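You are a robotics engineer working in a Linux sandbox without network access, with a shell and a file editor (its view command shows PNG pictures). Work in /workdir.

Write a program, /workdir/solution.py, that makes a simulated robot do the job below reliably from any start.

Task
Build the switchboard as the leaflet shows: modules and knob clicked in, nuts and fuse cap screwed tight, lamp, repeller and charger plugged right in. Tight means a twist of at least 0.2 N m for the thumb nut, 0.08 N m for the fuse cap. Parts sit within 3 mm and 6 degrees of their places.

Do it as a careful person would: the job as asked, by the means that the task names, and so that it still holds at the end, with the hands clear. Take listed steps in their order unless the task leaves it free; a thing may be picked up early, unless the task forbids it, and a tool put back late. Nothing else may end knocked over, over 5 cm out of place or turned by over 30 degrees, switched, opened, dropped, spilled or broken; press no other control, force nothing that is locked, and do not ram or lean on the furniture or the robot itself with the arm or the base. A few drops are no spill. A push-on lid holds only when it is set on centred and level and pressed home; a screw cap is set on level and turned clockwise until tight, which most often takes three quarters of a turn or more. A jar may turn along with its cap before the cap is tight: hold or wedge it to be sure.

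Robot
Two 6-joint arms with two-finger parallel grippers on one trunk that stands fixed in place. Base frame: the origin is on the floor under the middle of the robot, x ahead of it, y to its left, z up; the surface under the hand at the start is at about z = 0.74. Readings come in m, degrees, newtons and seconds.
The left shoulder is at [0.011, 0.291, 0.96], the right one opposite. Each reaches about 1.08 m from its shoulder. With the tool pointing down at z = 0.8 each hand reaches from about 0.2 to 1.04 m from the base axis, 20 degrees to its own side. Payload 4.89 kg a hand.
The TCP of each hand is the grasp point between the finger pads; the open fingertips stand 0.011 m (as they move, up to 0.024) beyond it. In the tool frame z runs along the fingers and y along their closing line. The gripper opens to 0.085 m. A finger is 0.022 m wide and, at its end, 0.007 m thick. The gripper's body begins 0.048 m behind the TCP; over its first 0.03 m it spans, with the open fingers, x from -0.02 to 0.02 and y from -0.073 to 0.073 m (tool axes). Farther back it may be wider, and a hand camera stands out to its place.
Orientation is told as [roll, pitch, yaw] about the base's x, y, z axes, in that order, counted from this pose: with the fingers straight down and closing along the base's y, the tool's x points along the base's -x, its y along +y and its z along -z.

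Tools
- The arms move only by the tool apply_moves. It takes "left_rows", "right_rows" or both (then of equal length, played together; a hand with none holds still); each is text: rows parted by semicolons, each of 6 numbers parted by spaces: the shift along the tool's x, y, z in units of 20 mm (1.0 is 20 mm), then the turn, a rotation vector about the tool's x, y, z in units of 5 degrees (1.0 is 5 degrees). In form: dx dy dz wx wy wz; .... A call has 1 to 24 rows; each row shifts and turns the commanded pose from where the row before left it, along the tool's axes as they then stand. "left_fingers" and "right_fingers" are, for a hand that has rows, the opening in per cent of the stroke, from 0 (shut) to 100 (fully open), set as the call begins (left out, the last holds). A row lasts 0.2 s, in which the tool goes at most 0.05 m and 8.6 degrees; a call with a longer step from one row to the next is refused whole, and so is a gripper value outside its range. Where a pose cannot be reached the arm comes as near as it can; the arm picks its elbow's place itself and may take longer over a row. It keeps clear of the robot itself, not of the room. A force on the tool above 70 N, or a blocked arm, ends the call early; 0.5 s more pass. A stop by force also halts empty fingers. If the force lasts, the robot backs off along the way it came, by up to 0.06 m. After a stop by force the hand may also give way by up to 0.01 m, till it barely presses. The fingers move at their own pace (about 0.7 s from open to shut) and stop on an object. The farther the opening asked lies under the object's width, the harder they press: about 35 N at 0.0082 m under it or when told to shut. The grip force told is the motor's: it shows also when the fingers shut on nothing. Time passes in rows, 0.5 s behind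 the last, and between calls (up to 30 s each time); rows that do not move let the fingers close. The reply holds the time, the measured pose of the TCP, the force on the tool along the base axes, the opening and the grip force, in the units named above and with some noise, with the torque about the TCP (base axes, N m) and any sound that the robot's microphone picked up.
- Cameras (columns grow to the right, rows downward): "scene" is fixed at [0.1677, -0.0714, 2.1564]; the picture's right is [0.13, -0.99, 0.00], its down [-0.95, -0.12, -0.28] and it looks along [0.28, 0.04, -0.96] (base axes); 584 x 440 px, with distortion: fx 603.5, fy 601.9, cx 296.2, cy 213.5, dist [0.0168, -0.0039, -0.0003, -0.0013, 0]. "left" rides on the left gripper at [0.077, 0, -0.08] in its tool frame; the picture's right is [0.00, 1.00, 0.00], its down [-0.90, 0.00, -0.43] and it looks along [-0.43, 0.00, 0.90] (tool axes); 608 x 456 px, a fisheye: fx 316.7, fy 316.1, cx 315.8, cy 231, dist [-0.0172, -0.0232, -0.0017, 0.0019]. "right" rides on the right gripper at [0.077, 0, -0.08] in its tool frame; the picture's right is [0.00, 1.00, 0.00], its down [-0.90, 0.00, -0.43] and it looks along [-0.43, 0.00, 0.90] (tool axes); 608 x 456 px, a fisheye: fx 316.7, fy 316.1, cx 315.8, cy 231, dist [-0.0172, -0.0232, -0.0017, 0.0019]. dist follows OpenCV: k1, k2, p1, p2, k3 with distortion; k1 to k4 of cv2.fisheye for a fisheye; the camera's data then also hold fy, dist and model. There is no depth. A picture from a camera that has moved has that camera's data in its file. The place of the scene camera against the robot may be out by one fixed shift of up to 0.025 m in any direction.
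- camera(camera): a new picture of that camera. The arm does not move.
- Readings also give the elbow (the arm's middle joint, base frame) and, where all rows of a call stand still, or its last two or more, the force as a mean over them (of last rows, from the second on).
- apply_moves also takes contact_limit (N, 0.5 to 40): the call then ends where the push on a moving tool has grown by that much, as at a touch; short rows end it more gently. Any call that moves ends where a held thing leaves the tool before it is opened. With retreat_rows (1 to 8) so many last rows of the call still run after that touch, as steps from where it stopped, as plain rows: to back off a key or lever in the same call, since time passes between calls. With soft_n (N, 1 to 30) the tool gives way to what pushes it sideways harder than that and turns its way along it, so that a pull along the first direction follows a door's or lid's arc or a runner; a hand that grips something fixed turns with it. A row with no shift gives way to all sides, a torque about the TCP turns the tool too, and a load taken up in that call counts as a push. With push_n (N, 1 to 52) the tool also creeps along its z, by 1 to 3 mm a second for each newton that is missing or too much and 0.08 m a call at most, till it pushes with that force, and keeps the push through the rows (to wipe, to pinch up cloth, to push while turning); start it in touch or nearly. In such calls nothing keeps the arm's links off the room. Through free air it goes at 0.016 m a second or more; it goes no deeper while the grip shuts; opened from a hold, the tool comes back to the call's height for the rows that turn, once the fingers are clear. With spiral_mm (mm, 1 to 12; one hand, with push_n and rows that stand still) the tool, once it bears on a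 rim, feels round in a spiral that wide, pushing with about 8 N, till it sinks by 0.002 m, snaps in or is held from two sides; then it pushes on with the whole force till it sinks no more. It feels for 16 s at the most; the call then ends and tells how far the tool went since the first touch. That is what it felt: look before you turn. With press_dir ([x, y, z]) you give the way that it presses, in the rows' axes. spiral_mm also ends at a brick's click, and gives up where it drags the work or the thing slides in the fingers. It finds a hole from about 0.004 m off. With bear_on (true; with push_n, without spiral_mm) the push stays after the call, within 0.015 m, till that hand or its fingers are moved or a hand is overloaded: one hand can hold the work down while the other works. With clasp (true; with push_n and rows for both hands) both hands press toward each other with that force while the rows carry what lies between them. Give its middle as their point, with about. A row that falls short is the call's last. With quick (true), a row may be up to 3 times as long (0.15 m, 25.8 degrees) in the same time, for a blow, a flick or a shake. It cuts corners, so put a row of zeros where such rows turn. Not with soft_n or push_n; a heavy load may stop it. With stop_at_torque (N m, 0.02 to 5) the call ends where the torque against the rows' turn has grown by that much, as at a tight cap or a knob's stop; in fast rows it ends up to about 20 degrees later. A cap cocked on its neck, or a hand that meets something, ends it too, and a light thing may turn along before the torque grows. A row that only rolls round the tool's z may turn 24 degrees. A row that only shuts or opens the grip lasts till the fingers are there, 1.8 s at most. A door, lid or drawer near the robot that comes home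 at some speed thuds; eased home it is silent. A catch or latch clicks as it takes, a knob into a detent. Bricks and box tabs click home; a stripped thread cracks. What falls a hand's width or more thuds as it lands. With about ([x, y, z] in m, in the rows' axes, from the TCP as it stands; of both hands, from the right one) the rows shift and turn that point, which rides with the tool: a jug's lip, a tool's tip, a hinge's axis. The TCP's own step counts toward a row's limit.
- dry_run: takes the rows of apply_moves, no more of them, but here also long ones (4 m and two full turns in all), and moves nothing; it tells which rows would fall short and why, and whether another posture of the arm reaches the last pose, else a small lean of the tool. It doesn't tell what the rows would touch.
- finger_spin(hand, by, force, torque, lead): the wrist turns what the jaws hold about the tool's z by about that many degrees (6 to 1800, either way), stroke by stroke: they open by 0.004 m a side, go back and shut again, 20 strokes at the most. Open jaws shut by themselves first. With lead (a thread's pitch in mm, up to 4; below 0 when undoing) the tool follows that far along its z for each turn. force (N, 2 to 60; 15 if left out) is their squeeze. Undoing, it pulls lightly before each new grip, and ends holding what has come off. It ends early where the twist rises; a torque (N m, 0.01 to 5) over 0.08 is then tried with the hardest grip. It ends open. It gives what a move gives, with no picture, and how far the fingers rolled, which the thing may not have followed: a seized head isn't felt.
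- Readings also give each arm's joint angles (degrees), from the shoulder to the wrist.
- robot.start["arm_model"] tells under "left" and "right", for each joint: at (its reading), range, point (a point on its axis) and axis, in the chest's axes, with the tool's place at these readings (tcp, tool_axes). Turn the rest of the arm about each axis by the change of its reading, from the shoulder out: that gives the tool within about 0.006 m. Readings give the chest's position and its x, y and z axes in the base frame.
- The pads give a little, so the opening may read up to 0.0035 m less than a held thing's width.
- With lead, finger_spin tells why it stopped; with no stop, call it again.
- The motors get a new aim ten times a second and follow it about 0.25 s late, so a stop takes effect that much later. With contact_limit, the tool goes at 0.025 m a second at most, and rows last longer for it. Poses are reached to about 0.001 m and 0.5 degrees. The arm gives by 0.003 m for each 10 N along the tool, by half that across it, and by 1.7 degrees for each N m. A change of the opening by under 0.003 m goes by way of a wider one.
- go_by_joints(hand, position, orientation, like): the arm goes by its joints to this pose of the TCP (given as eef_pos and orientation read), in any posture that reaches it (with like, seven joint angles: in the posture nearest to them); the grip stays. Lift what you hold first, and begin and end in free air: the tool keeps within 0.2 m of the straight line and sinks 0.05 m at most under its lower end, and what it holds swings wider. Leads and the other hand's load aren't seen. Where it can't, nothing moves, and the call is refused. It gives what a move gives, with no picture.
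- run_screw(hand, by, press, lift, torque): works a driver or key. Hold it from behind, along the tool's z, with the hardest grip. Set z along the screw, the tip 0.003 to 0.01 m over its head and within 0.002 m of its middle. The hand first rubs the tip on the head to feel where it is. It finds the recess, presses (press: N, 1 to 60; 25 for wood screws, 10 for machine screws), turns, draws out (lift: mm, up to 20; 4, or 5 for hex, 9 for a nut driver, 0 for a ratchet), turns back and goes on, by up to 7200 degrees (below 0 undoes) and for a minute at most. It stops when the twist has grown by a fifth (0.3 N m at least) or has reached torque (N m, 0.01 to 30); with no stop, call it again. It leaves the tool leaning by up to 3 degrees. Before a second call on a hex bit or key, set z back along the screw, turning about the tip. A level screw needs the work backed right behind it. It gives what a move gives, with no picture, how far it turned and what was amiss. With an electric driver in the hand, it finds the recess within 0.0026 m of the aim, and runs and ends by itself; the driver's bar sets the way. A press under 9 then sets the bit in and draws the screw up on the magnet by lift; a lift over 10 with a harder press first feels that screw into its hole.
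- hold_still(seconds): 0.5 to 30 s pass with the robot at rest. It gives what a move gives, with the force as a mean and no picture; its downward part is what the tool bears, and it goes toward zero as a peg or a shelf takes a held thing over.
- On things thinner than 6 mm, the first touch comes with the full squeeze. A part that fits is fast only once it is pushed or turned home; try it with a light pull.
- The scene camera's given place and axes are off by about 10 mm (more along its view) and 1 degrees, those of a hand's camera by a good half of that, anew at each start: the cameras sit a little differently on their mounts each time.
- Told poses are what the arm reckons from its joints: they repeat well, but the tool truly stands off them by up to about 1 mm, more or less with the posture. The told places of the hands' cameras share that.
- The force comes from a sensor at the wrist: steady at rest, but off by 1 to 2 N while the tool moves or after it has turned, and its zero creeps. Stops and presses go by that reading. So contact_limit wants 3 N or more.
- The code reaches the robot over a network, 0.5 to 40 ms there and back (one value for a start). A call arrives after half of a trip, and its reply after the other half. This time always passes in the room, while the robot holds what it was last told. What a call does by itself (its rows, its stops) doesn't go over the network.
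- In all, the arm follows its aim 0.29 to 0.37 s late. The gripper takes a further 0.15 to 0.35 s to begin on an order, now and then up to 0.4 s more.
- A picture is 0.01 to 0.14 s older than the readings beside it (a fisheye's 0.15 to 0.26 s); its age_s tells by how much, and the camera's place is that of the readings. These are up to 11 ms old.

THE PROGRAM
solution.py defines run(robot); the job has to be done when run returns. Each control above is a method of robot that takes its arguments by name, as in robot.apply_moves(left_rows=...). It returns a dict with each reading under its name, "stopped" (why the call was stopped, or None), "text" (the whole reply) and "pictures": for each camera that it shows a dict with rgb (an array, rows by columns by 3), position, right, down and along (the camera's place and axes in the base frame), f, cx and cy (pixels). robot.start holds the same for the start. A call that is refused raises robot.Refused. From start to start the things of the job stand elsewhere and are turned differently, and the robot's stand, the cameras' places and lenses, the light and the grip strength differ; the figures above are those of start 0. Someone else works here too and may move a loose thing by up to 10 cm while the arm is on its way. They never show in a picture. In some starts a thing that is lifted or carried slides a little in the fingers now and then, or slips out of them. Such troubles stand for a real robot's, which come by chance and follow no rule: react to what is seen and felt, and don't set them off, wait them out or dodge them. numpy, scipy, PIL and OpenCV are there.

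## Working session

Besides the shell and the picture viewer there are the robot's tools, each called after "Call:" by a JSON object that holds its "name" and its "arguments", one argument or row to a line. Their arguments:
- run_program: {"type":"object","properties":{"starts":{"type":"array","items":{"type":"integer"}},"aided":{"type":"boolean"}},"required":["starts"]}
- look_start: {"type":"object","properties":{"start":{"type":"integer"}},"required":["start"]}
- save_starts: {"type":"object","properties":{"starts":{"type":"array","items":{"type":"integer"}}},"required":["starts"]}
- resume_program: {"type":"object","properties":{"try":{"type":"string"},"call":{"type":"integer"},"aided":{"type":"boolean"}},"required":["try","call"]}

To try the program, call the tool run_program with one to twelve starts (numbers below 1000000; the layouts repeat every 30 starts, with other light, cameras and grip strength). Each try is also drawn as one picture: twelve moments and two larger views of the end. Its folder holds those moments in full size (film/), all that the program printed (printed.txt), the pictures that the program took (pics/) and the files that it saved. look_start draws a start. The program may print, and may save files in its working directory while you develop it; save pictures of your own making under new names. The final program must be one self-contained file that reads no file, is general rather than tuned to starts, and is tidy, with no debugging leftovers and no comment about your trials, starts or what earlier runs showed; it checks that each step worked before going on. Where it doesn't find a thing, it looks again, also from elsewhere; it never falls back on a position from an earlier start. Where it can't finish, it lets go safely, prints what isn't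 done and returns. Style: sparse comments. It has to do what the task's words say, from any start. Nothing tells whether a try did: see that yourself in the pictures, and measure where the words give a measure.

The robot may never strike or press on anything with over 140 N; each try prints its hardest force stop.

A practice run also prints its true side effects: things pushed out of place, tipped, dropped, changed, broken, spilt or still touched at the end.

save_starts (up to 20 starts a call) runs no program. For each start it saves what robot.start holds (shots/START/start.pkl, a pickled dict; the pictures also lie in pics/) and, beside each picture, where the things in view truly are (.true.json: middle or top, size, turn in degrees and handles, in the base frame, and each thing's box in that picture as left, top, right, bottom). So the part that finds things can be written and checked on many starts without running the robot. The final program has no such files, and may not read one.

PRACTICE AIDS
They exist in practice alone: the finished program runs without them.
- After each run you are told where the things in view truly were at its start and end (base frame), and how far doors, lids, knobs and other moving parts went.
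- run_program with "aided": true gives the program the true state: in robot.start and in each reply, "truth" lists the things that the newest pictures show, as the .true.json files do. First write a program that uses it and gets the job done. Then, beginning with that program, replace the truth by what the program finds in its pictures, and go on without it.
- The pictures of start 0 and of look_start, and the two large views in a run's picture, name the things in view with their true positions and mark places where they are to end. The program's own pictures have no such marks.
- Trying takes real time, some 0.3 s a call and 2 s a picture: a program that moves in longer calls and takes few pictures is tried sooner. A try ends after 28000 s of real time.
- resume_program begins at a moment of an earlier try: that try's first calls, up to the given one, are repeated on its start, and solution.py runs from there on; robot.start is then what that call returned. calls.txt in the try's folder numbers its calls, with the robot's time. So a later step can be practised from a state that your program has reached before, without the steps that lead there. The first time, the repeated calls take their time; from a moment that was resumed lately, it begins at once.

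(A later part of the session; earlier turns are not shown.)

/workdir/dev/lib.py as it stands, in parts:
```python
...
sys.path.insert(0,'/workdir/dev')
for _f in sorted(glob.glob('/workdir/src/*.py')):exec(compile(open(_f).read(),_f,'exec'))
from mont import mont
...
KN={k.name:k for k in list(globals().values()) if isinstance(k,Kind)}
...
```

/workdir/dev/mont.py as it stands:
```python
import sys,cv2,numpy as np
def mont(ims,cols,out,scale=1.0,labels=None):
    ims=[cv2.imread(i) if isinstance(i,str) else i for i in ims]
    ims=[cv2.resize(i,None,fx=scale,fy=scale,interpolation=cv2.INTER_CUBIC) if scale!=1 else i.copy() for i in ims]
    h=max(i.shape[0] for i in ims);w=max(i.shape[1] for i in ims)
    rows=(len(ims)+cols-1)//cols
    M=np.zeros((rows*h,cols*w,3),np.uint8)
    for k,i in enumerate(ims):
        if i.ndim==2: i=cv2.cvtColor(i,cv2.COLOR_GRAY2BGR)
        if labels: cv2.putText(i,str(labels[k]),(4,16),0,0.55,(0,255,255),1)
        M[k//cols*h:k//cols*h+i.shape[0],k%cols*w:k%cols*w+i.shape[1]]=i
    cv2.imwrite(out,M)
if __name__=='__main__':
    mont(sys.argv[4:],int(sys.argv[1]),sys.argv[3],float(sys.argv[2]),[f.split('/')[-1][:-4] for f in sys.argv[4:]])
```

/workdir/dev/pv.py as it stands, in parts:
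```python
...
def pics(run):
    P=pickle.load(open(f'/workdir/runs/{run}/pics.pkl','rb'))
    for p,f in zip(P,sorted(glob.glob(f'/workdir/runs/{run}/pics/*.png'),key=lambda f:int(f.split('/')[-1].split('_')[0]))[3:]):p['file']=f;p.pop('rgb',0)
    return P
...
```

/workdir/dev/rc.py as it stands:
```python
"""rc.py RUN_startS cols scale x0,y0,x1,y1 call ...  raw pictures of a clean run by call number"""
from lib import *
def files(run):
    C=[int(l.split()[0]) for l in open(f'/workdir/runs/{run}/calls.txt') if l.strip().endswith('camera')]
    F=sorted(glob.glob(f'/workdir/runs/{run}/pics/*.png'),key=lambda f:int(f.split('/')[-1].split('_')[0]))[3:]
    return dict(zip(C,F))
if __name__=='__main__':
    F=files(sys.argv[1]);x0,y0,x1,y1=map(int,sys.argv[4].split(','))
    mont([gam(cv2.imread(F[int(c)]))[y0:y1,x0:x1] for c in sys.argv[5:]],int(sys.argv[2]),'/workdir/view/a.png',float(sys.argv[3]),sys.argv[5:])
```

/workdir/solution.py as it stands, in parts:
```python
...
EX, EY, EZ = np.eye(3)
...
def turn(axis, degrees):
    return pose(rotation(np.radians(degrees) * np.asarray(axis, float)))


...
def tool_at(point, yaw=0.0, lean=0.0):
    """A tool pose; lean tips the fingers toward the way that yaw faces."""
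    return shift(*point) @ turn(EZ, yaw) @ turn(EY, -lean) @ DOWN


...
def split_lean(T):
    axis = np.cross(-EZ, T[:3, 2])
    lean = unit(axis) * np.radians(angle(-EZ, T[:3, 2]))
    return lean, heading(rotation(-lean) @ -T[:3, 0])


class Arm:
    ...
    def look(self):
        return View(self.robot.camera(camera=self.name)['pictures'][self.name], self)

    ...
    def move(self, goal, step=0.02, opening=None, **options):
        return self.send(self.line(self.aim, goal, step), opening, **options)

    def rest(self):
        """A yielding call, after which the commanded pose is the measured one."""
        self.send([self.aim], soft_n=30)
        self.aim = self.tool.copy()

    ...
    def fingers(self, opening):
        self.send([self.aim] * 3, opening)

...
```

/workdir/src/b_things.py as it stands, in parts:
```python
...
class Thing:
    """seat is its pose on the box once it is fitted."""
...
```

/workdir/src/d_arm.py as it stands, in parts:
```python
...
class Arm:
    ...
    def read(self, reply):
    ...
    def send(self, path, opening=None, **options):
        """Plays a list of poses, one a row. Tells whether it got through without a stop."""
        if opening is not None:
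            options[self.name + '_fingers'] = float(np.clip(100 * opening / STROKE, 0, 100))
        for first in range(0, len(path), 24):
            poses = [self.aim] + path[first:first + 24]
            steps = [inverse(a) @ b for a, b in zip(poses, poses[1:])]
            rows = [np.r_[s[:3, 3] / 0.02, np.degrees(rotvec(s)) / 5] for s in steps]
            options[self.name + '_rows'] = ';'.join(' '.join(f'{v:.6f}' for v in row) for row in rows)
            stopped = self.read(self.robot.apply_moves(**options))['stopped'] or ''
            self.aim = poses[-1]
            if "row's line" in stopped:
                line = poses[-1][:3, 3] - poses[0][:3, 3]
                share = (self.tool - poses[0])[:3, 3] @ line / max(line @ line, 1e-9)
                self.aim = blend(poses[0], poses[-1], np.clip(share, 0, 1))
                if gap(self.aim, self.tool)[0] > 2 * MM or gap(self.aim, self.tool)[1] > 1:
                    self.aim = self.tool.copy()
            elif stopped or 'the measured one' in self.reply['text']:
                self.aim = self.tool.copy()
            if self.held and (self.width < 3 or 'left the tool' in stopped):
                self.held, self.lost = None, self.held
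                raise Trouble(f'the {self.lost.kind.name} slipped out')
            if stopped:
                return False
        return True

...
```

```bash
cd /workdir; grep -v "s $" /tmp/tsurvey.txt | cut -c1-200 | tail -30; wc -l /tmp/tsurvey.txt; cat dev/cf.py dev/cs.py dev/ends.py; python dev/cs.py 051; for r in 049 050 051; do python dev/ends.py $r; cp view/a.png view/ends$r.png; done
```

```text
028_start45 38s charger moved 17 to [ 809. -411.  753.]
028_start51 27s low [ 0.21 -0.62]
030_start4 24s low [ 0.2  -0.58]; switch moved 243 to [ 637. -440.  751.]
030_start56 26s low [ 0.21 -0.68]
032_start33 25s low [ 0.21 -0.68]
032_start73 22s low [ 0.21 -0.58]
032_start76 23s low [ 0.21 -0.68]
033_start86 24s charger moved 17 to [ 733. -490.  760.]
033_start88 24s switch moved 237 to [ 560. -433.  762.]
035_start98 19s low [ 0.21 -0.68]
036_start100 18s fuse moved 7 to [ 588. -400.  753.]
037_start98 21s low [ 0.21 -0.68]
039_start100 19s fuse moved 7 to [ 588. -400.  753.]
039_start98 22s low [ 0.21 -0.68]
040_start120 25s charger moved 17 to [ 743. -302.  759.]
040_start128 25s low [ 0.21 -0.68]
040_start135 24s low [ 0.21 -0.57]
041_start1003 18s switch moved 95 to [ 550. -122.  763.]
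041_start1005 19s low [ 0.21 -0.58]
042_start1023 18s low [ 0.21 -0.68]
042_start1027 18s charger moved 11 to [ 899. -332.  759.]
042_start1039 19s low [ 0.25 -0.57]
045_start176 23s low [ 0.21 -0.68]
045_start192 26s fuse moved 7 to [ 539. -498.  761.]
046_start214 23s low [ 0.21 -0.58]
046_start237 20s low [ 0.21 -0.58]
046_start240 21s charger moved 17 to [ 727. -308.  760.]
110 /tmp/tsurvey.txt
"""fuse holder just before the cap goes on, for clean runs"""
import sys,glob,json,cv2,numpy as np
sys.path.insert(0,'/workdir/dev')
from mont import mont
from rc import files
CAP={'047_start248':(.594,-.026),'047_start250':(.508,-.018),'047_start254':(.478,-.009),'047_start255':(.552,.029),'047_start256':(.625,.011),'047_start258':(.497,.1),'047_start260':(.55,-.003),'047_start263':(.652,.057),
'048_start302':(.616,.102),'048_start303':(.393,-.118),'048_start306':(.475,.054),'048_start307':(.532,.095),'048_start309':(.37,.016),'048_start312':(.641,-.023),'048_start313':(.398,.044),'048_start322':(.536,-.014)}
ims=[];lab=[]
for run,xy in CAP.items():
    F=files(run)
    S=[int(l.split()[0]) for l in open(f'/workdir/runs/{run}/calls.txt') if 'finger_spin' in l]
    first=[s for a,s in zip([0]+S,S) if s-a>8][-1]
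    out=[]
    for c in sorted((c for c in F if c<first),reverse=True)[1:]:
        j=json.load(open(F[c][:-4]+'.json'))
        d=np.array([*xy,.833])-j['position'];p=np.array([d@j['right'],d@j['down'],d@j['along']])
        r=np.hypot(*p[:2]);th=np.arctan2(r,p[2])
        if th<.6 and np.linalg.norm(d)<.17:
            u=np.array([j['cx'],j['cy']])+j['f']*th*p[:2]/r;s=3;n=300
            im=cv2.warpAffine(cv2.imread(F[c]),np.array([[s,0,n/2-s*u[0]],[0,s,n/2-s*u[1]]]),(n,n),flags=cv2.INTER_CUBIC)
            ims.append((255*(im/255.)**.75).astype(np.uint8));lab.append(f'{run[9:]} c{c}/{first}');break
mont(ims,4,'/workdir/view/a.png',1,lab)
"""overview looks at the box per run: 18 steps have one each; more = a lost part was searched for"""
import sys,glob,json,numpy as np
sys.path.insert(0,'/workdir/dev')
from rc import files
for d in sorted(sum((glob.glob(f'/workdir/runs/{r}_start*') for r in sys.argv[1:]),[])):
    run=d.split('/')[-1];F=files(run);C=sorted(F)
    J={c:json.load(open(F[c][:-4]+'.json')) for c in C}
    aim={c:np.array(J[c]['position'])+np.array(J[c]['along'])*(.36 if 'left' in F[c] else .27) for c in C}
    last=J[C[-1]];p,a=np.array(last['position']),np.array(last['along']);box=p+a*(.81-p[2])/a[2]
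    hit=[c for c in C if np.linalg.norm(aim[c][:2]-box[:2])<.014 and abs(aim[c][2]-.777)<.014]
    pairs=[a for a,b in zip(hit,hit[1:]) if C.index(b)==C.index(a)+1]
    print(run,len(pairs),pairs)
"""ends.py RUN : the program's last two pictures of each start"""
import sys,glob,cv2,numpy as np
sys.path.insert(0,'/workdir/dev')
from mont import mont
ims=[];lab=[]
for d in sorted(glob.glob(f'/workdir/runs/{sys.argv[1]}_start*')):
    F=sorted(glob.glob(d+'/pics/*.png'),key=lambda f:int(f.split('/')[-1].split('_')[0]))
    for f in F[-2:]:
        ims.append((255*(cv2.imread(f)[50:390,130:500]/255.)**.75).astype(np.uint8));lab.append(d.split('start')[1])
mont(ims,4,'/workdir/view/a.png',1.25,lab)
051_start401 19 [36, 64, 89, 114, 141, 167, 194, 222, 247, 274, 301, 329, 365, 404, 429, 455, 488, 538, 565]
051_start452 19 [36, 63, 90, 116, 141, 167, 194, 221, 248, 274, 301, 329, 366, 403, 429, 455, 489, 534, 559]
051_start457 23 [36, 66, 93, 140, 166, 194, 221, 247, 275, 302, 332, 360, 396, 441, 460, 490, 531, 554, 579, 611, 644, 688, 716]
051_start463 19 [36, 64, 90, 115, 141, 168, 211, 239, 266, 293, 322, 349, 387, 423, 450, 477, 511, 540, 566]
051_start466 19 [36, 65, 107, 133, 158, 187, 213, 241, 268, 295, 325, 351, 388, 425, 451, 477, 556, 583, 609]
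051_start471 19 [36, 63, 90, 116, 143, 170, 196, 222, 249, 277, 305, 331, 368, 405, 430, 457, 492, 535, 562]
051_start474 19 [36, 65, 91, 117, 143, 170, 197, 224, 252, 279, 307, 336, 372, 408, 432, 500, 535, 566, 611]
051_start478 19 [36, 64, 89, 116, 143, 170, 197, 265, 291, 318, 346, 372, 412, 466, 491, 523, 557, 601, 628]
```

View /workdir/view/ends051.png

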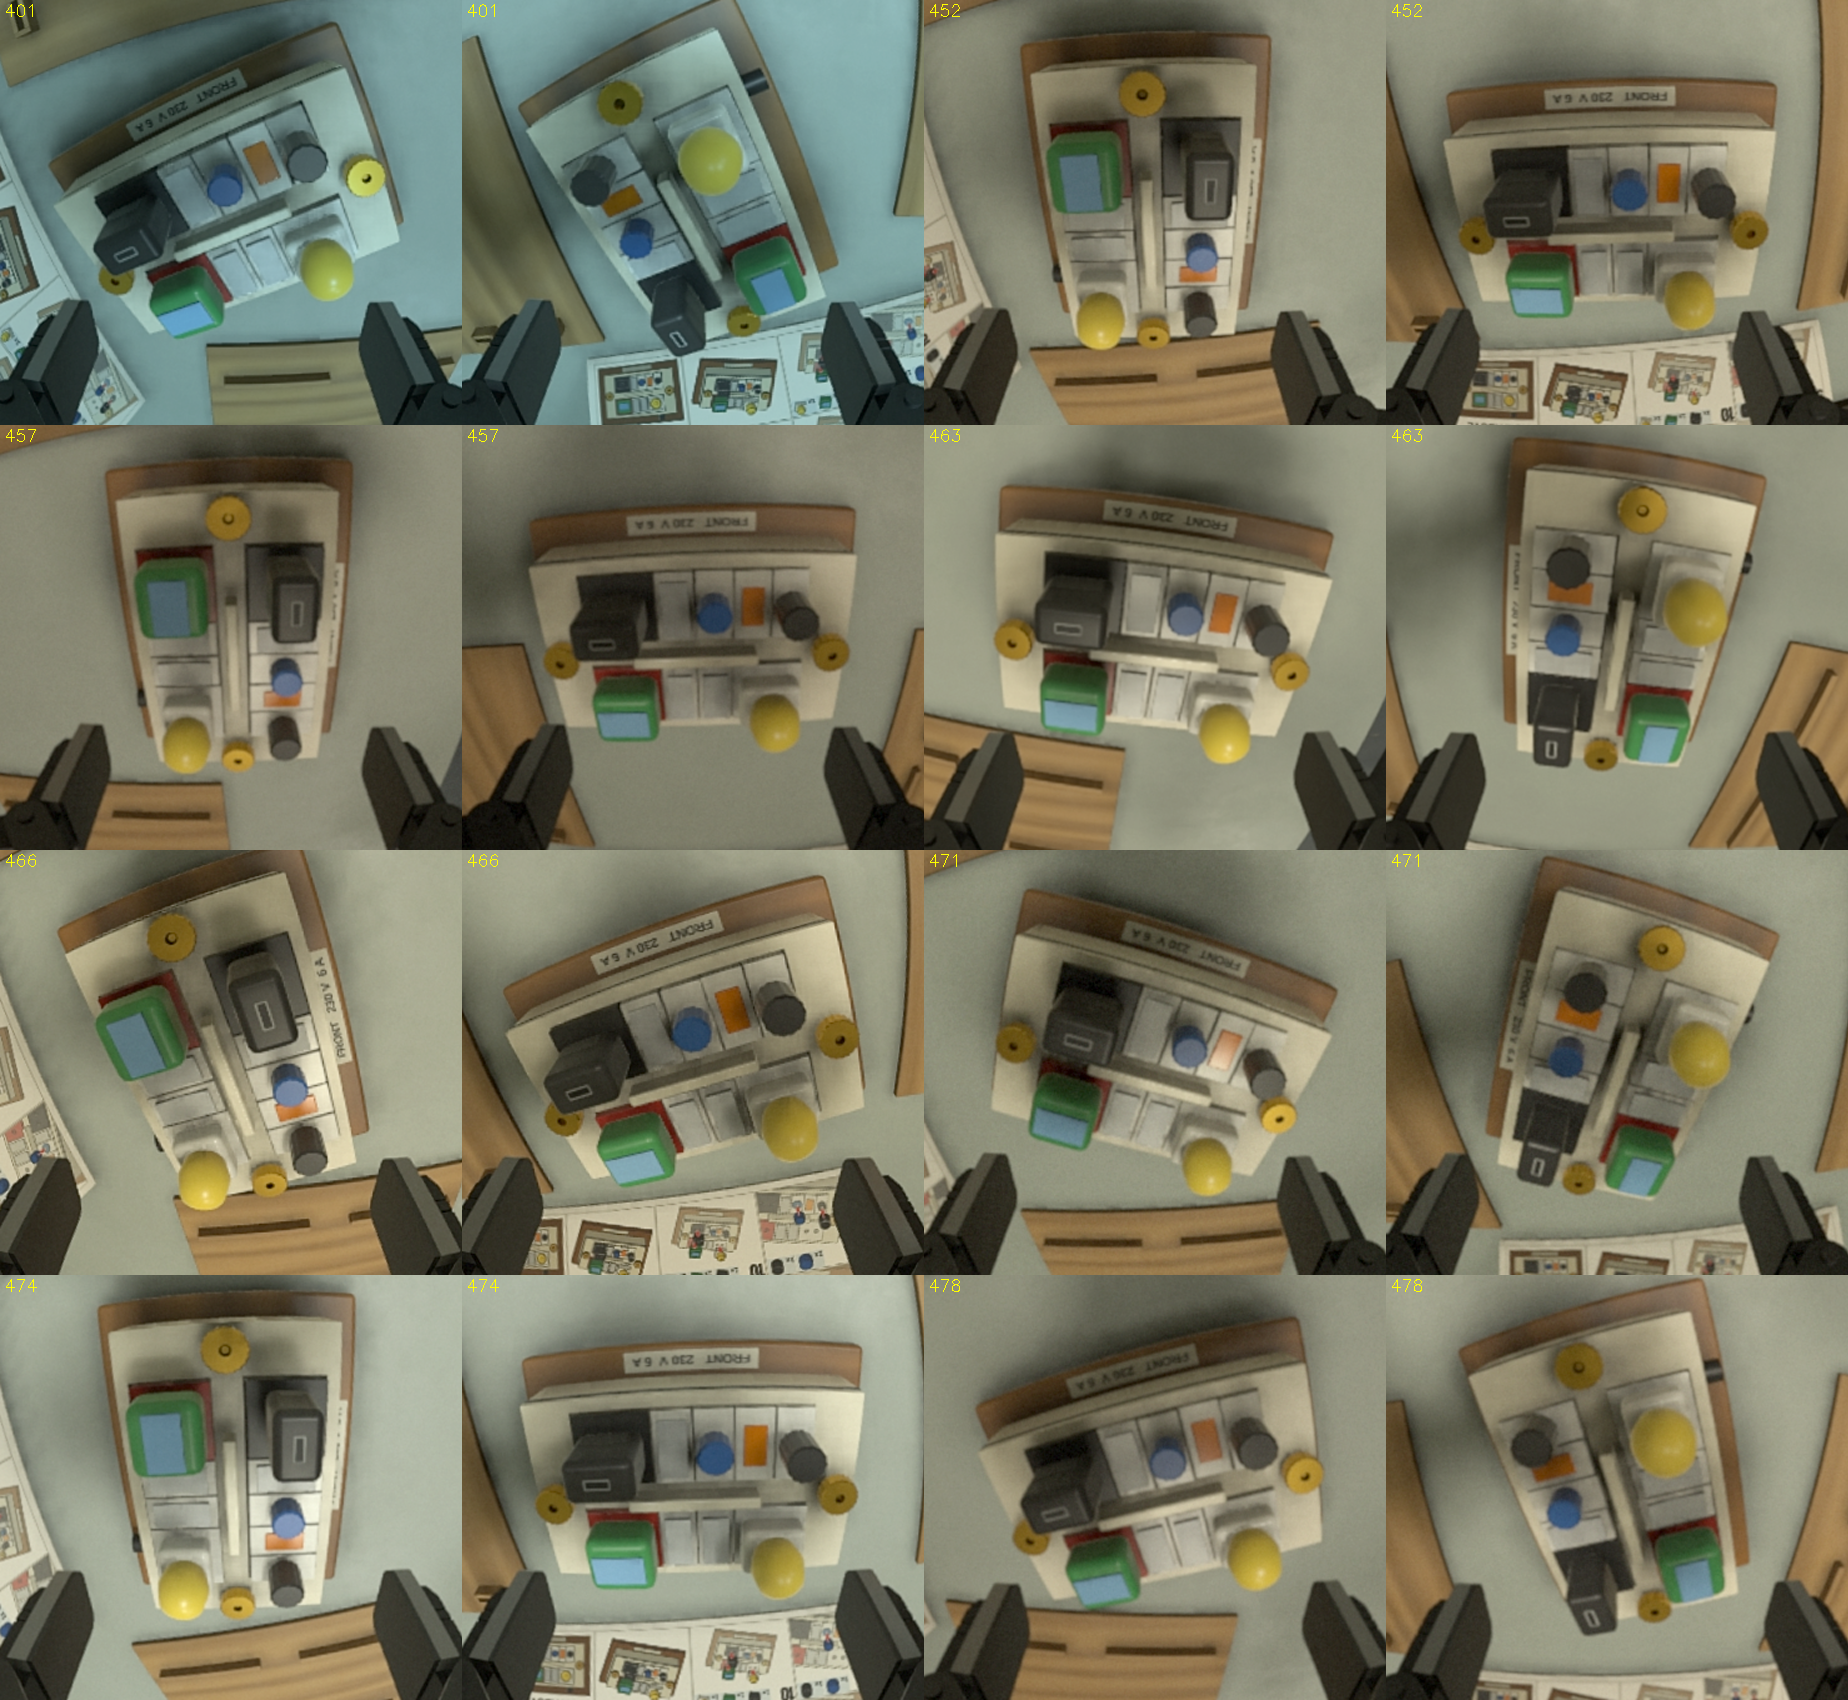

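```bash
cd /workdir; python - <<'E'
import re
s=open('dev/cf.py').read()
s=re.sub(r"CAP=\{.*?\}\n","CAP=eval(sys.argv[1])\n",s,flags=re.S,count=1);open('dev/cf.py','w').write(s)
E
python dev/cf.py "{'051_start401':(.701,-.043),'051_start452':(.614,.1),'051_start474':(.614,.112),'051_start457':(.53,.086)}"; cp view/a.png view/cf.png
cd dev; cat ch.py; python ch.py 051_start457 396 615 a; 
mkdir -p /tmp/old; sed 's#/workdir/src/#/workdir/bak/src049/#' lib.py > /tmp/old/lib.py; cp pv.py tsurvey.py /tmp/old/; cd /tmp/old; python tsurvey.py 028_start45 030_start4 033_start86 033_start88 040_start120 041_start1003 042_start1027 046_start240 045_start192 039_start100
```

```text
import sys,cv2,numpy as np
sys.path.insert(0,'/workdir/dev')
from rc import files
from mont import mont
run,a,b,out=sys.argv[1],int(sys.argv[2]),int(sys.argv[3]),sys.argv[4]
F=files(run);C=[c for c in sorted(F) if a<=c<=b]
mont([(255*(cv2.imread(F[c])[20:420,90:540]/255.)**.75).astype(np.uint8) for c in C],8,f'/workdir/view/{out}.png',.52,C)
print(len(C))
53
028_start45 16s 
030_start4 17s low [ 0.2  -0.58]; switch moved 243 to [ 637. -440.  751.]
033_start86 20s 
033_start88 20s switch moved 237 to [ 560. -433.  762.]
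041_start1003 17s switch moved 95 to [ 550. -122.  763.]
040_start120 19s 
042_start1027 18s charger moved 11 to [ 898. -332.  759.]
046_start240 22s 
045_start192 20s 
039_start100 18s 
```

View /workdir/view/cf.png

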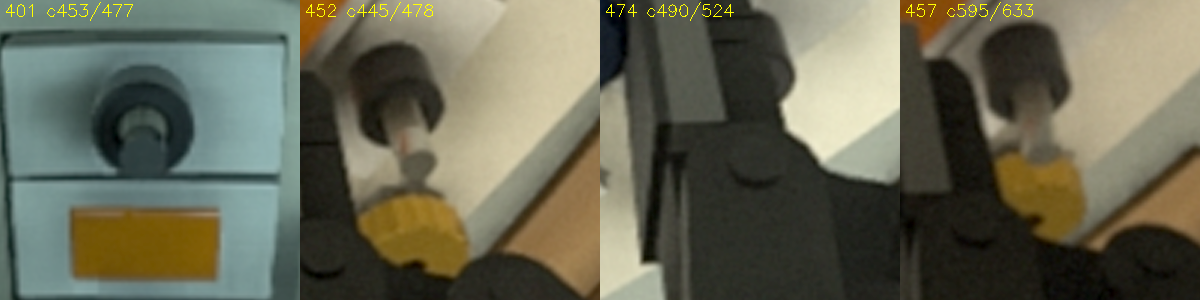

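View /workdir/view/a.png

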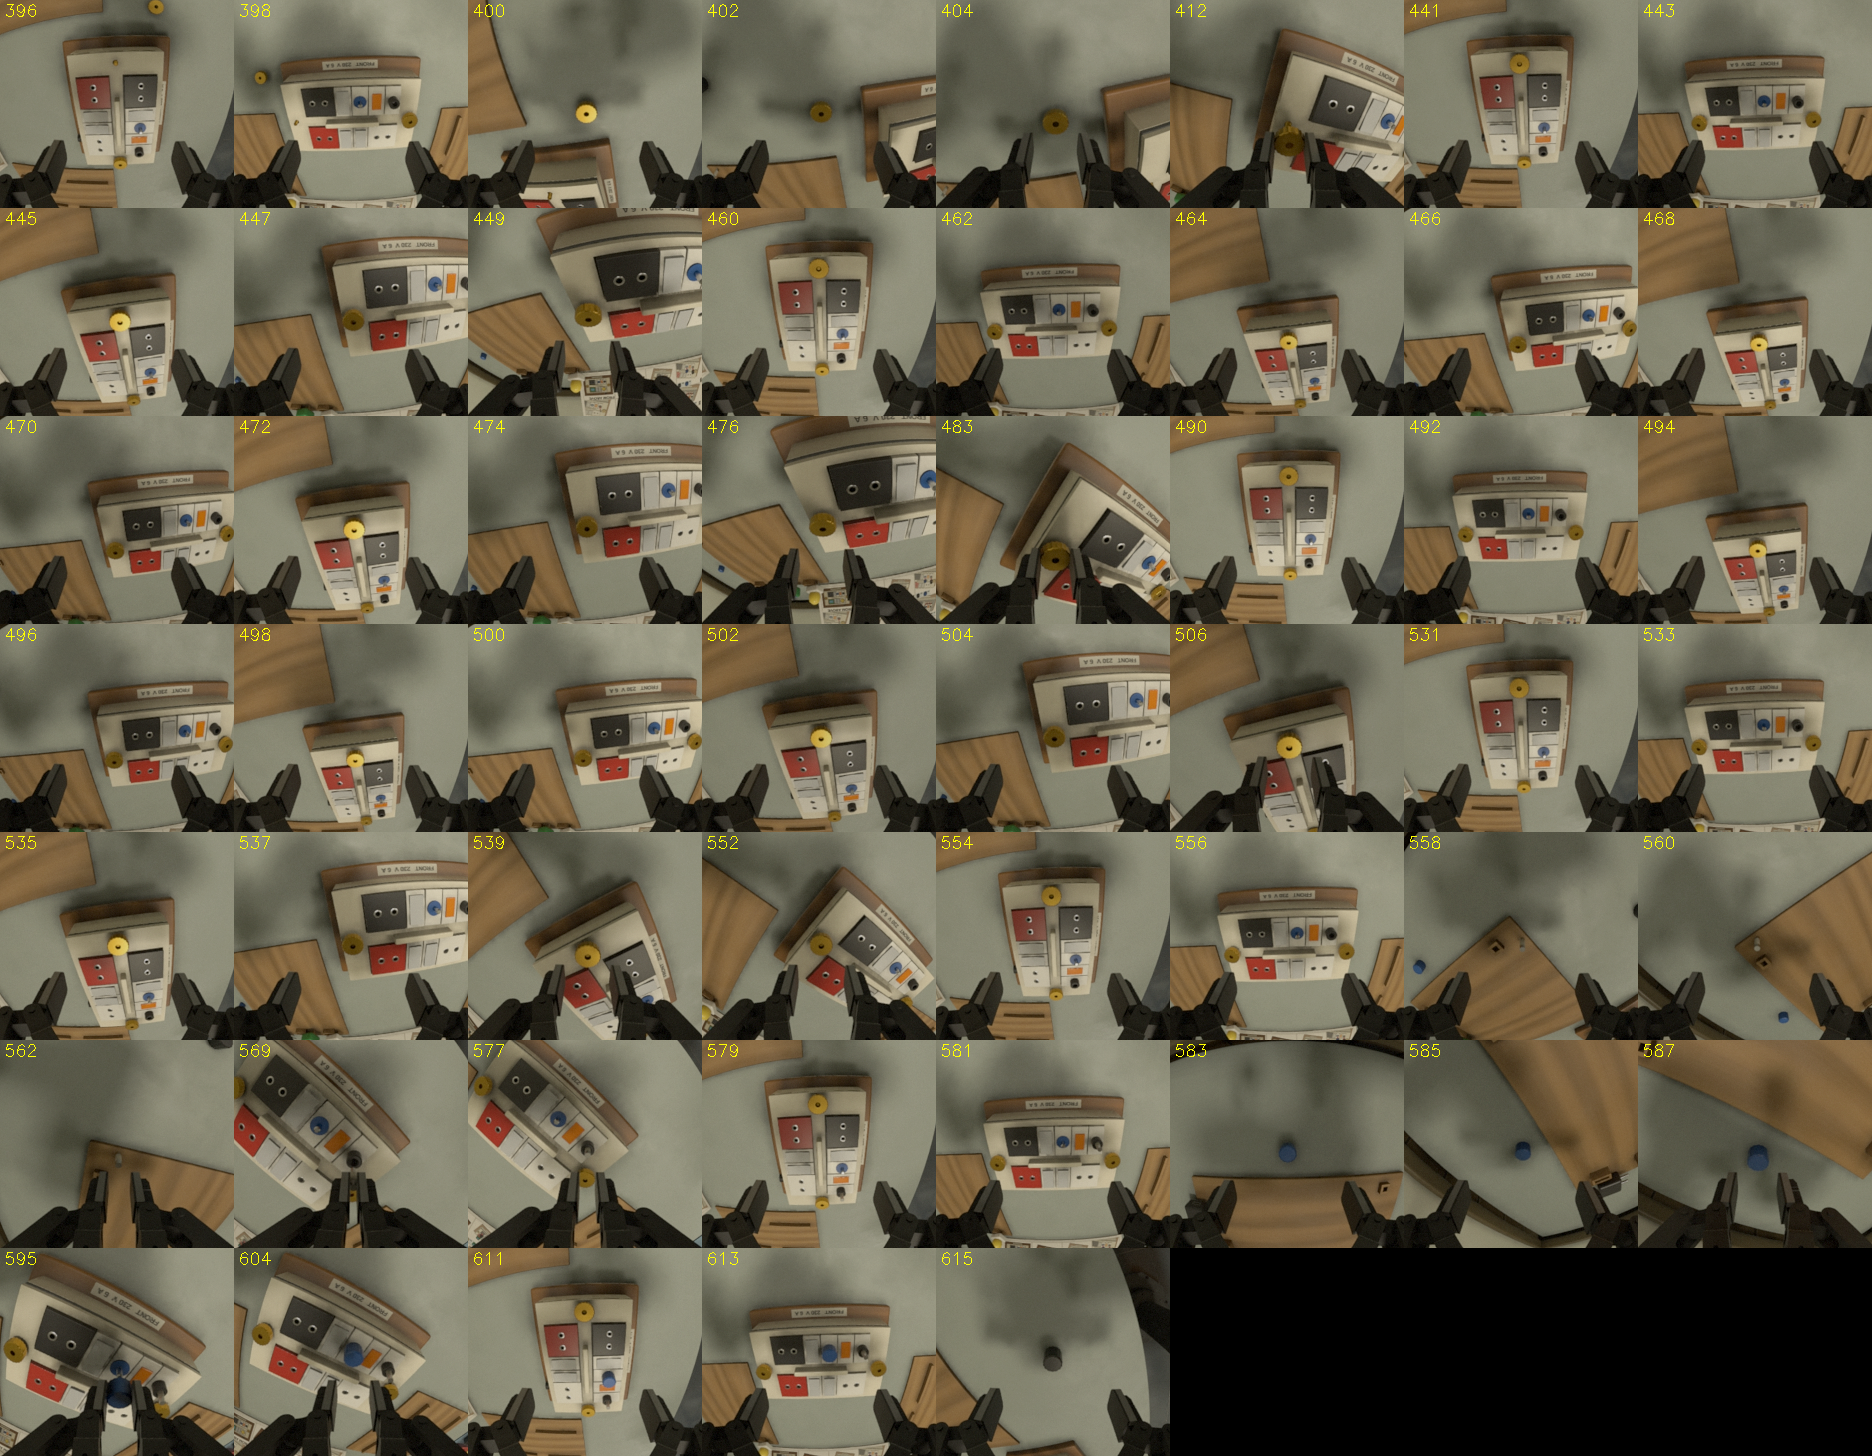

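```bash
cd /workdir; awk '($1>=376&&$1<=396)||($1>=412&&$1<=460)||($1>=476&&$1<=490)||($1>=506&&$1<=554){printf "%s | ", $0}' runs/051_start457/calls.txt | sed 's/apply_moves/m/g;s/finger_spin/SPIN/g;s/  */ /g'; echo; ls runs/051_start457; cat src/d_arm.py
cd dev; cat > t38.py <<'E'
from pv import *
for run,n in ('028_start45','charger'),('033_start86','charger'),('040_start120','charger'),('046_start240','charger'),('045_start192','fuse'),('039_start100','fuse'):
    last=None;out=[]
    for p in pics(run):
        for k,T in p['things']:
            if k==n:
                t=Thing(KN[k],T);c=tuple((t.centre*1e3).round().astype(int).tolist())+(round(t.tilt),)
                if c!=last:out.append((p['call'],c));last=c
    print(run,out[:4])
E
python t38.py
```

```text
376 725.0 s m | 377 726.2 s m | 378 727.7 s m | 379 732.6 s m | 380 734.2 s m | 381 738.5 s m | 382 739.4 s m | 383 800.9 s SPIN | 384 801.7 s m | 385 855.3 s SPIN | 386 856.1 s m | 387 902.5 s SPIN | 388 903.2 s m | 389 917.6 s SPIN | 390 918.4 s m | 391 919.6 s m | 392 920.4 s m | 393 922.4 s m | 394 922.4 s camera | 395 927.0 s m | 396 927.0 s camera | 412 952.1 s camera | 413 953.3 s m | 414 954.5 s m | 415 955.5 s m | 416 957.0 s m | 417 962.9 s m | 418 964.5 s m | 419 968.9 s m | 420 969.7 s m | 421 1031.0 s SPIN | 422 1031.8 s m | 423 1084.2 s SPIN | 424 1085.0 s m | 425 1130.3 s SPIN | 426 1131.0 s m | 427 1133.0 s SPIN | 428 1133.7 s m | 429 1135.8 s SPIN | 430 1136.6 s m | 431 1138.7 s SPIN | 432 1139.5 s m | 433 1141.6 s SPIN | 434 1142.4 s m | 435 1144.5 s SPIN | 436 1145.3 s m | 437 1147.3 s m | 438 1148.1 s m | 439 1150.1 s m | 440 1154.7 s m | 441 1154.7 s camera | 442 1158.5 s m | 443 1158.5 s camera | 444 1169.0 s m | 445 1169.0 s camera | 446 1172.9 s m | 447 1172.9 s camera | 448 1176.0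 s m | 449 1176.0 s camera | 450 1176.9 s m | 451 1178.3 s m | 452 1180.0 s m | 453 1181.6 s m | 454 1183.0 s m | 455 1186.1 s m | 456 1187.7 s m | 457 1188.5 s m | 458 1190.5 s m | 459 1194.5 s m | 460 1194.5 s camera | 476 1232.2 s camera | 477 1233.0 s m | 478 1234.5 s m | 479 1236.2 s m | 480 1237.8 s m | 481 1239.2 s m | 482 1242.4 s m | 483 1242.4 s camera | 484 1243.5 s m | 485 1244.9 s m | 486 1246.3 s m | 487 1247.1 s m | 488 1249.1 s m | 489 1253.1 s m | 490 1253.1 s camera | 506 1292.1 s camera | 507 1293.0 s m | 508 1294.2 s m | 509 1295.9 s m | 510 1297.5 s m | 511 1313.0 s SPIN | 512 1313.8 s m | 513 1316.0 s SPIN | 514 1316.8 s m | 515 1318.9 s SPIN | 516 1319.7 s m | 517 1321.8 s SPIN | 518 1322.5 s m | 519 1324.6 s SPIN | 520 1325.4 s m | 521 1327.5 s SPIN | 522 1328.3 s m | 523 1330.4 s SPIN | 524 1331.2 s m | 525 1333.3 s SPIN | 526 1334.1 s m | 527 1336.1 s m | 528 1336.9 s m | 529 1338.9 s m | 530 1343.7 s m | 531 1343.7 s camera | 532 1347.5 s m | 533 1347.5 s camera | 534 1357.5 s m | 535 1357.5 s camera | 536 1361.4 s m | 537 1361.4 s camera | 538 1365.4 s m | 539 1365.4 s camera | 540 1366.3 s m | 541 1367.5 s m | 542 1368.5 s m | 543 1370.2 s m | 544 1371.8 s m | 545 1383.7 s SPIN | 546 1384.5 s m | 547 1398.7 s SPIN | 548 1399.5 s m | 549 1400.7 s m | 550 1401.5 s m | 551 1403.5 s m | 552 1403.5 s camera | 553 1407.5 s m | 554 1407.5 s camera | 
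calls.txt
film
film.png
pics
printed.txt
solution.py


# ---------------------------------------------------------------- arms

DOWN = pose(np.diag([-1.0, 1.0, -1.0]))
LENS_AXIS = unit(np.array([-0.4304, 0, 0.9026]))
MOUNT = pose(np.array([EY, np.cross(LENS_AXIS, EY), LENS_AXIS]).T, (0.07697, 0, -0.0797))
STROKE = 85.3


def tool_at(point, yaw=0.0, lean=0.0):
    """A tool pose; lean tips the fingers toward the way that yaw faces."""
    return shift(*point) @ turn(EZ, yaw) @ turn(EY, -lean) @ DOWN


def camera_at(point, yaw, dip):
    """The tool pose that puts the camera at point, looking dip degrees below the horizon."""
    return tool_at(point, yaw, 64.5 - dip) @ shift(*-MOUNT[:3, 3])


def camera_on(target, distance, yaw, dip):
    return camera_at(target, yaw, dip) @ shift(*-distance * LENS_AXIS)


def split_lean(T):
    axis = np.cross(-EZ, T[:3, 2])
    lean = unit(axis) * np.radians(angle(-EZ, T[:3, 2]))
    return lean, heading(rotation(-lean) @ -T[:3, 0])


class Arm:
    def __init__(self, robot, name):
        self.robot, self.name = robot, name
        model = robot.start['arm_model'][name]
        points = np.array(model['point']) + robot.start['chest position']
        side = np.array(model['axis'][1])
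        flat = points - np.outer((points - points[0]) @ side, side)
        self.base = points[0]
        self.offsets = (points[[3, 4, 6]] - points[0]) @ side
        self.upper, self.fore = norm(flat[3] - flat[1]), norm(flat[4] - flat[3])
        self.wrist = abs((points[6] - points[5]) @ model['axis'][5])
        self.hand = abs((np.array(model['tcp']) - model['point'][5]) @ model['axis'][6])
        self.white = np.full(3, 120.0)
        self.held = self.hold = self.taken_from = self.lost = None
        self.clicks, self.clicked = 0, False
        self.read(robot.start)
        picture = robot.start['pictures'][name]
        axes = Rotation.from_matrix(np.array([picture['right'], picture['down'], picture['along']]).T)
        self.mount = inverse(self.tool) @ pose(axes.as_matrix(), picture['position'])
        self.aim = self.tool.copy()

    def read(self, reply):
        self.reply = reply
        angles = Rotation.from_euler('xyz', reply[self.name + '_orientation'], degrees=True)
        self.tool = pose(angles.as_matrix(), reply[self.name + '_eef_pos']) @ DOWN
        self.width = reply[self.name + '_grip_width'] / MM
        self.roll = reply[self.name + '_joint angles'][6]
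        for sound in re.findall('snap|click|pop', ' '.join(re.findall('heard:.*', reply['text']))):
            self.clicks += -1 if sound == 'pop' else 1
            self.clicked |= sound != 'pop'
        return reply

    def look(self):
        return View(self.robot.camera(camera=self.name)['pictures'][self.name], self)

    def posture(self, T):
        """The wrist's roll and balls (x, y, z, radius) round the arm's links, or None if out of reach."""
        z = T[:3, 2]
        wrist = T[:3, 3] - self.hand * z
        span = wrist - self.base
        if norm(span[:2]) < 0.25:
            return None
        a = np.arctan2(span[1], span[0]) - np.arcsin(self.offsets[2] / norm(span[:2]))
        ahead, side = np.array([np.cos(a), np.sin(a), 0]), np.array([-np.sin(a), np.cos(a), 0])
        axis = unit(np.cross(z, side))
        end = wrist - self.wrist * axis - self.offsets[2] * side
        reach = norm(end - self.base)
        if not 0.17 < reach < self.upper + self.fore - 0.006 or abs(z @ side) > 0.9:
            return None
        rise = np.arcsin((end - self.base)[2] / reach) + np.arccos(
            (self.upper ** 2 + reach ** 2 - self.fore ** 2) / (2 * self.upper * reach))
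        elbow = self.base + self.upper * (np.cos(rise) * ahead + np.sin(rise) * EZ)
        outward = -np.sign(self.offsets[2]) * side
        balls = [(*wrist - 0.02 * z, 0.056), (*wrist - (self.wrist + 0.02) * axis, 0.056),
                 (*end + 0.003 * outward, 0.065), (*(elbow + end) / 2, 0.062), (*elbow, 0.062)]
        return np.degrees(np.arctan2(np.cross(axis, T[:3, 0]) @ z, -axis @ T[:3, 0])), np.array(balls)

    def drawn_in(self, T):
        """A pose, shifted a little if it is just too far or too near for the arm."""
        inward = unit((self.base - T[:3, 3] + self.hand * T[:3, 2]) * (1, 1, 0))
        shifted = (shift(*mm * MM * inward) @ T for mm in sorted(range(-60, 61, 2), key=abs))
        return next(filter(self.posture, shifted), T)

    def send(self, path, opening=None, **options):
        """Plays a list of poses, one a row. Tells whether it got through without a stop."""
        if opening is not None:
            options[self.name + '_fingers'] = float(np.clip(100 * opening / STROKE, 0, 100))
        for first in range(0, len(path), 24):
            poses = [self.aim] + path[first:first + 24]
            steps = [inverse(a) @ b for a, b in zip(poses, poses[1:])]
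            rows = [np.r_[s[:3, 3] / 0.02, np.degrees(rotvec(s)) / 5] for s in steps]
            options[self.name + '_rows'] = ';'.join(' '.join(f'{v:.6f}' for v in row) for row in rows)
            stopped = self.read(self.robot.apply_moves(**options))['stopped'] or ''
            self.aim = poses[-1]
            if "row's line" in stopped:
                line = poses[-1][:3, 3] - poses[0][:3, 3]
                share = (self.tool - poses[0])[:3, 3] @ line / max(line @ line, 1e-9)
                self.aim = blend(poses[0], poses[-1], np.clip(share, 0, 1))
                if gap(self.aim, self.tool)[0] > 2 * MM or gap(self.aim, self.tool)[1] > 1:
                    self.aim = self.tool.copy()
            elif stopped or 'the measured one' in self.reply['text']:
                self.aim = self.tool.copy()
            if self.held and (self.width < 3 or 'left the tool' in stopped):
                self.held, self.lost = None, self.held
                raise Trouble(f'the {self.lost.kind.name} slipped out')
            if stopped:
                return False
        return True

    @staticmethod
    def line(start, goal, step=0.04):
        distance, degrees = gap(start, goal)
        count = int(max(distance / step, degrees / 8)) + 1
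        return [blend(start, goal, (i + 1) / count) for i in range(count)]

    def sweep(self, start, goal, step=0.04):
        """Like line, but the wrist turns the way that its range allows."""
        (lean_a, yaw_a), (lean_b, yaw_b) = split_lean(start), split_lean(goal)
        change = wrap(yaw_b - yaw_a)
        ends = self.posture(start), self.posture(goal)
        if ends[0] and ends[1]:
            change += 360 * round((ends[1][0] - ends[0][0] - change) / 360)
        degrees = abs(change) + np.degrees(norm(lean_b - lean_a))
        count = int(max(gap(start, goal)[0] / step, degrees / 8.4)) + 1
        return [pose(rotation(lean_a + s * (lean_b - lean_a)), start[:3, 3] + s * (goal - start)[:3, 3])
                @ turn(EZ, yaw_a + s * change) @ DOWN for s in np.arange(1, count + 1) / count]

    def move(self, goal, step=0.02, opening=None, **options):
        return self.send(self.line(self.aim, goal, step), opening, **options)

    def rest(self):
        """A yielding call, after which the commanded pose is the measured one."""
        self.send([self.aim], soft_n=30)
        self.aim = self.tool.copy()

    def settle(self, goal):
        """Calls move the tool by whole mm and half degrees; this takes the nearest such step to goal."""
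        self.rest()
        for _ in range(2):
            miss = inverse(self.tool) @ goal
            if np.abs(miss[:3, 3]).max() > 0.6 * MM or np.degrees(np.abs(rotvec(miss))).max() > 0.35:
                self.send(self.line(self.aim, goal, 0.004) + [goal], soft_n=30)
                self.aim = self.tool.copy()

    def fingers(self, opening):
        self.send([self.aim] * 3, opening)

    def lift(self, mm):
        self.aim = self.tool.copy()
        if not self.move(self.drawn_in(up(self.aim, mm)), 0.008):
            raise Trouble(self.reply['stopped'])
        self.aim = self.tool.copy()

    def press(self, force, turn_by=0, **options):
        path = self.line(self.aim, self.aim @ turn(EZ, turn_by))
        self.send(path + path[-1:] * 4, push_n=force, press_dir=(-self.aim[2, :3]).tolist(), **options)
        self.aim = self.tool.copy()

    def spin(self, by, force, torque):
        """Screws down what the fingers hold. Gives the twist that stopped it, or 0."""
        reply = self.read(self.robot.finger_spin(hand=self.name, by=by, force=force, torque=torque, lead=1))
        self.aim, stopped = self.tool.copy(), reply['stopped'] or ''
        slipped = re.search(r'about ([\d.]+) N m', stopped)
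        return float(slipped[1]) if slipped else torque * ('torque asked' in stopped)
028_start45 [(36, (821, -421, 750, 76))]
033_start86 [(36, (735, -507, 759, 89)), (572, (734, -488, 758, 90)), (584, (609, -337, 759, 90)), (597, (629, -101, 853, 0))]
040_start120 [(36, (727, -306, 758, 88)), (511, (744, -301, 757, 90)), (518, (464, 93, 853, 1)), (527, (463, 92, 822, 0))]
046_start240 [(36, (743, -304, 760, 91)), (513, (744, -303, 759, 90)), (521, (460, 92, 853, 0)), (530, (461, 92, 823, 0))]
045_start192 [(36, (539, -499, 754, 1)), (536, (540, -499, 761, 0)), (544, (640, -24, 847, 0)), (551, (640, -25, 823, 0))]
039_start100 [(36, (588, -400, 759, 0)), (150, (588, -399, 761, 0)), (169, (510, -336, 742, 90)), (173, (510, -337, 743, 90))]
```

```bash
cd /workdir
cat > dev/diag.py <<'E'


def run(robot):
    a=Arm(robot,'right')
    def show(tag):
        r=a.reply;print('##',tag,r['clock'],r['right_eef_pos'],r['right_orientation'],'w',a.width,'F',r['right_force'],'roll',a.roll,'| stopped:',r['stopped'])
    print(robot.start['text']);show('start')
    level=a.tool[2,3]
    def flat():a.move(tool_at((*a.tool[:2,3],level),split_lean(a.tool)[1]));show('flat')
    def spin(tag):
        t=a.reply['clock'];x=a.spin(45,40,.32);show(tag);return a.reply['clock']-t>4
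    a.look();flat()
    if spin('again'):return
    a.fingers(a.width+8);a.rest();flat()
    if spin('opened'):return
    a.fingers(a.width+8);a.rest();flat();a.fingers(0);show('shut')
    if spin('shut first'):return
    a.fingers(a.width+8);a.rest();a.move(a.aim@turn(EZ,-20));flat()
    if spin('turned'):return
E
cat bak/solution051.py dev/diag.py > solution.py
```

```text
(no output)
```

Call:
{"name": "resume_program", "arguments": {
  "try": "051_start457",
  "call": 427
}}

```text
start 457: the program crashed; ended at 1133 s after 0 calls; force stops 0; side effects: switchboard nut0 is still touched; picture: runs/052_start457/film.png
truly, at the start (base frame, m): surface box middle [0.565, 0.035, 0.777], turned -90.0 degrees; module grid middle [0.593, 0.382, 0.757], turned 111.0 degrees; cover plate middle [0.826, 0.362, 0.772], turned -90.0 degrees; cartridge fuse middle [0.59, -0.366, 0.76], turned 56.0 degrees; socket module middle [0.788, -0.17, 0.764], turned -90.0 degrees; switch module middle [0.681, -0.132, 0.766], turned -112.0 degrees; switch module middle [0.703, -0.199, 0.766], turned -90.0 degrees; socket module middle [0.788, -0.245, 0.764], turned -90.0 degrees; fuse module middle [0.682, -0.248, 0.77], turned 95.0 degrees; pilot module middle [0.703, -0.287, 0.765], turned -90.0 degrees; dimmer module middle [0.703, -0.331, 0.771], turned -90.0 degrees; switch module middle [0.702, -0.426, 0.758], turned -152.0 degrees; socket module middle [0.788, -0.32, 0.764], turned -90.0 degrees; thumb nut middle [0.499, -0.137, 0.747], turned -172.0 degrees; thumb nut middle [0.469, -0.186, 0.747], turned -19.0 degrees; fuse cap middle [0.427, -0.293, 0.752], turned -53.0 degrees
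truly, at the end (base frame, m): surface box middle [0.565, 0.034, 0.777], turned -90.0 degrees; module grid middle [0.565, 0.035, 0.792], turned -90.0 degrees; cover plate middle [0.565, 0.034, 0.81], turned 90.0 degrees; cartridge fuse middle [0.59, -0.366, 0.76], turned 56.0 degrees; socket module middle [0.598, 0.083, 0.794], turned -90.0 degrees; switch module middle [0.598, 0.023, 0.795], turned -90.0 degrees; switch module middle [0.598, 0.047, 0.795], turned -90.0 degrees; socket module middle [0.597, -0.013, 0.794], turned -90.0 degrees; fuse module middle [0.532, 0.095, 0.799], turned -89.0 degrees; pilot module middle [0.532, 0.071, 0.794], turned -90.0 degrees; dimmer module middle [0.531, 0.047, 0.8], turned 89.0 degrees; switch module middle [0.531, 0.023, 0.796], turned -90.0 degrees; socket module middle [0.531, -0.013, 0.794], turned -90.0 degrees; thumb nut middle [0.564, -0.056, 0.812], turned -161.0 degrees; thumb nut middle [0.565, 0.124, 0.812], turned -72.0 degrees; fuse cap middle [0.427, -0.293, 0.752], turned -53.0 degrees
Traceback (most recent call last):
  File "solution.py", line 2015, in run
    a=Arm(robot,'right')
  File "solution.py", line 1109, in __init__
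    picture = robot.start['pictures'][name]
              ~~~~~~~~~~~~~~~~~~~~~~~^^^^^^
KeyError: 'right'
```

```bash
cd /workdir; sed -i "s/    a=Arm(robot,'right')/    robot.start['pictures']=robot.camera(camera='right')['pictures'];a=Arm(robot,'right')/" dev/diag.py; cat bak/solution051.py dev/diag.py > solution.py
```

```text
(no output)
```

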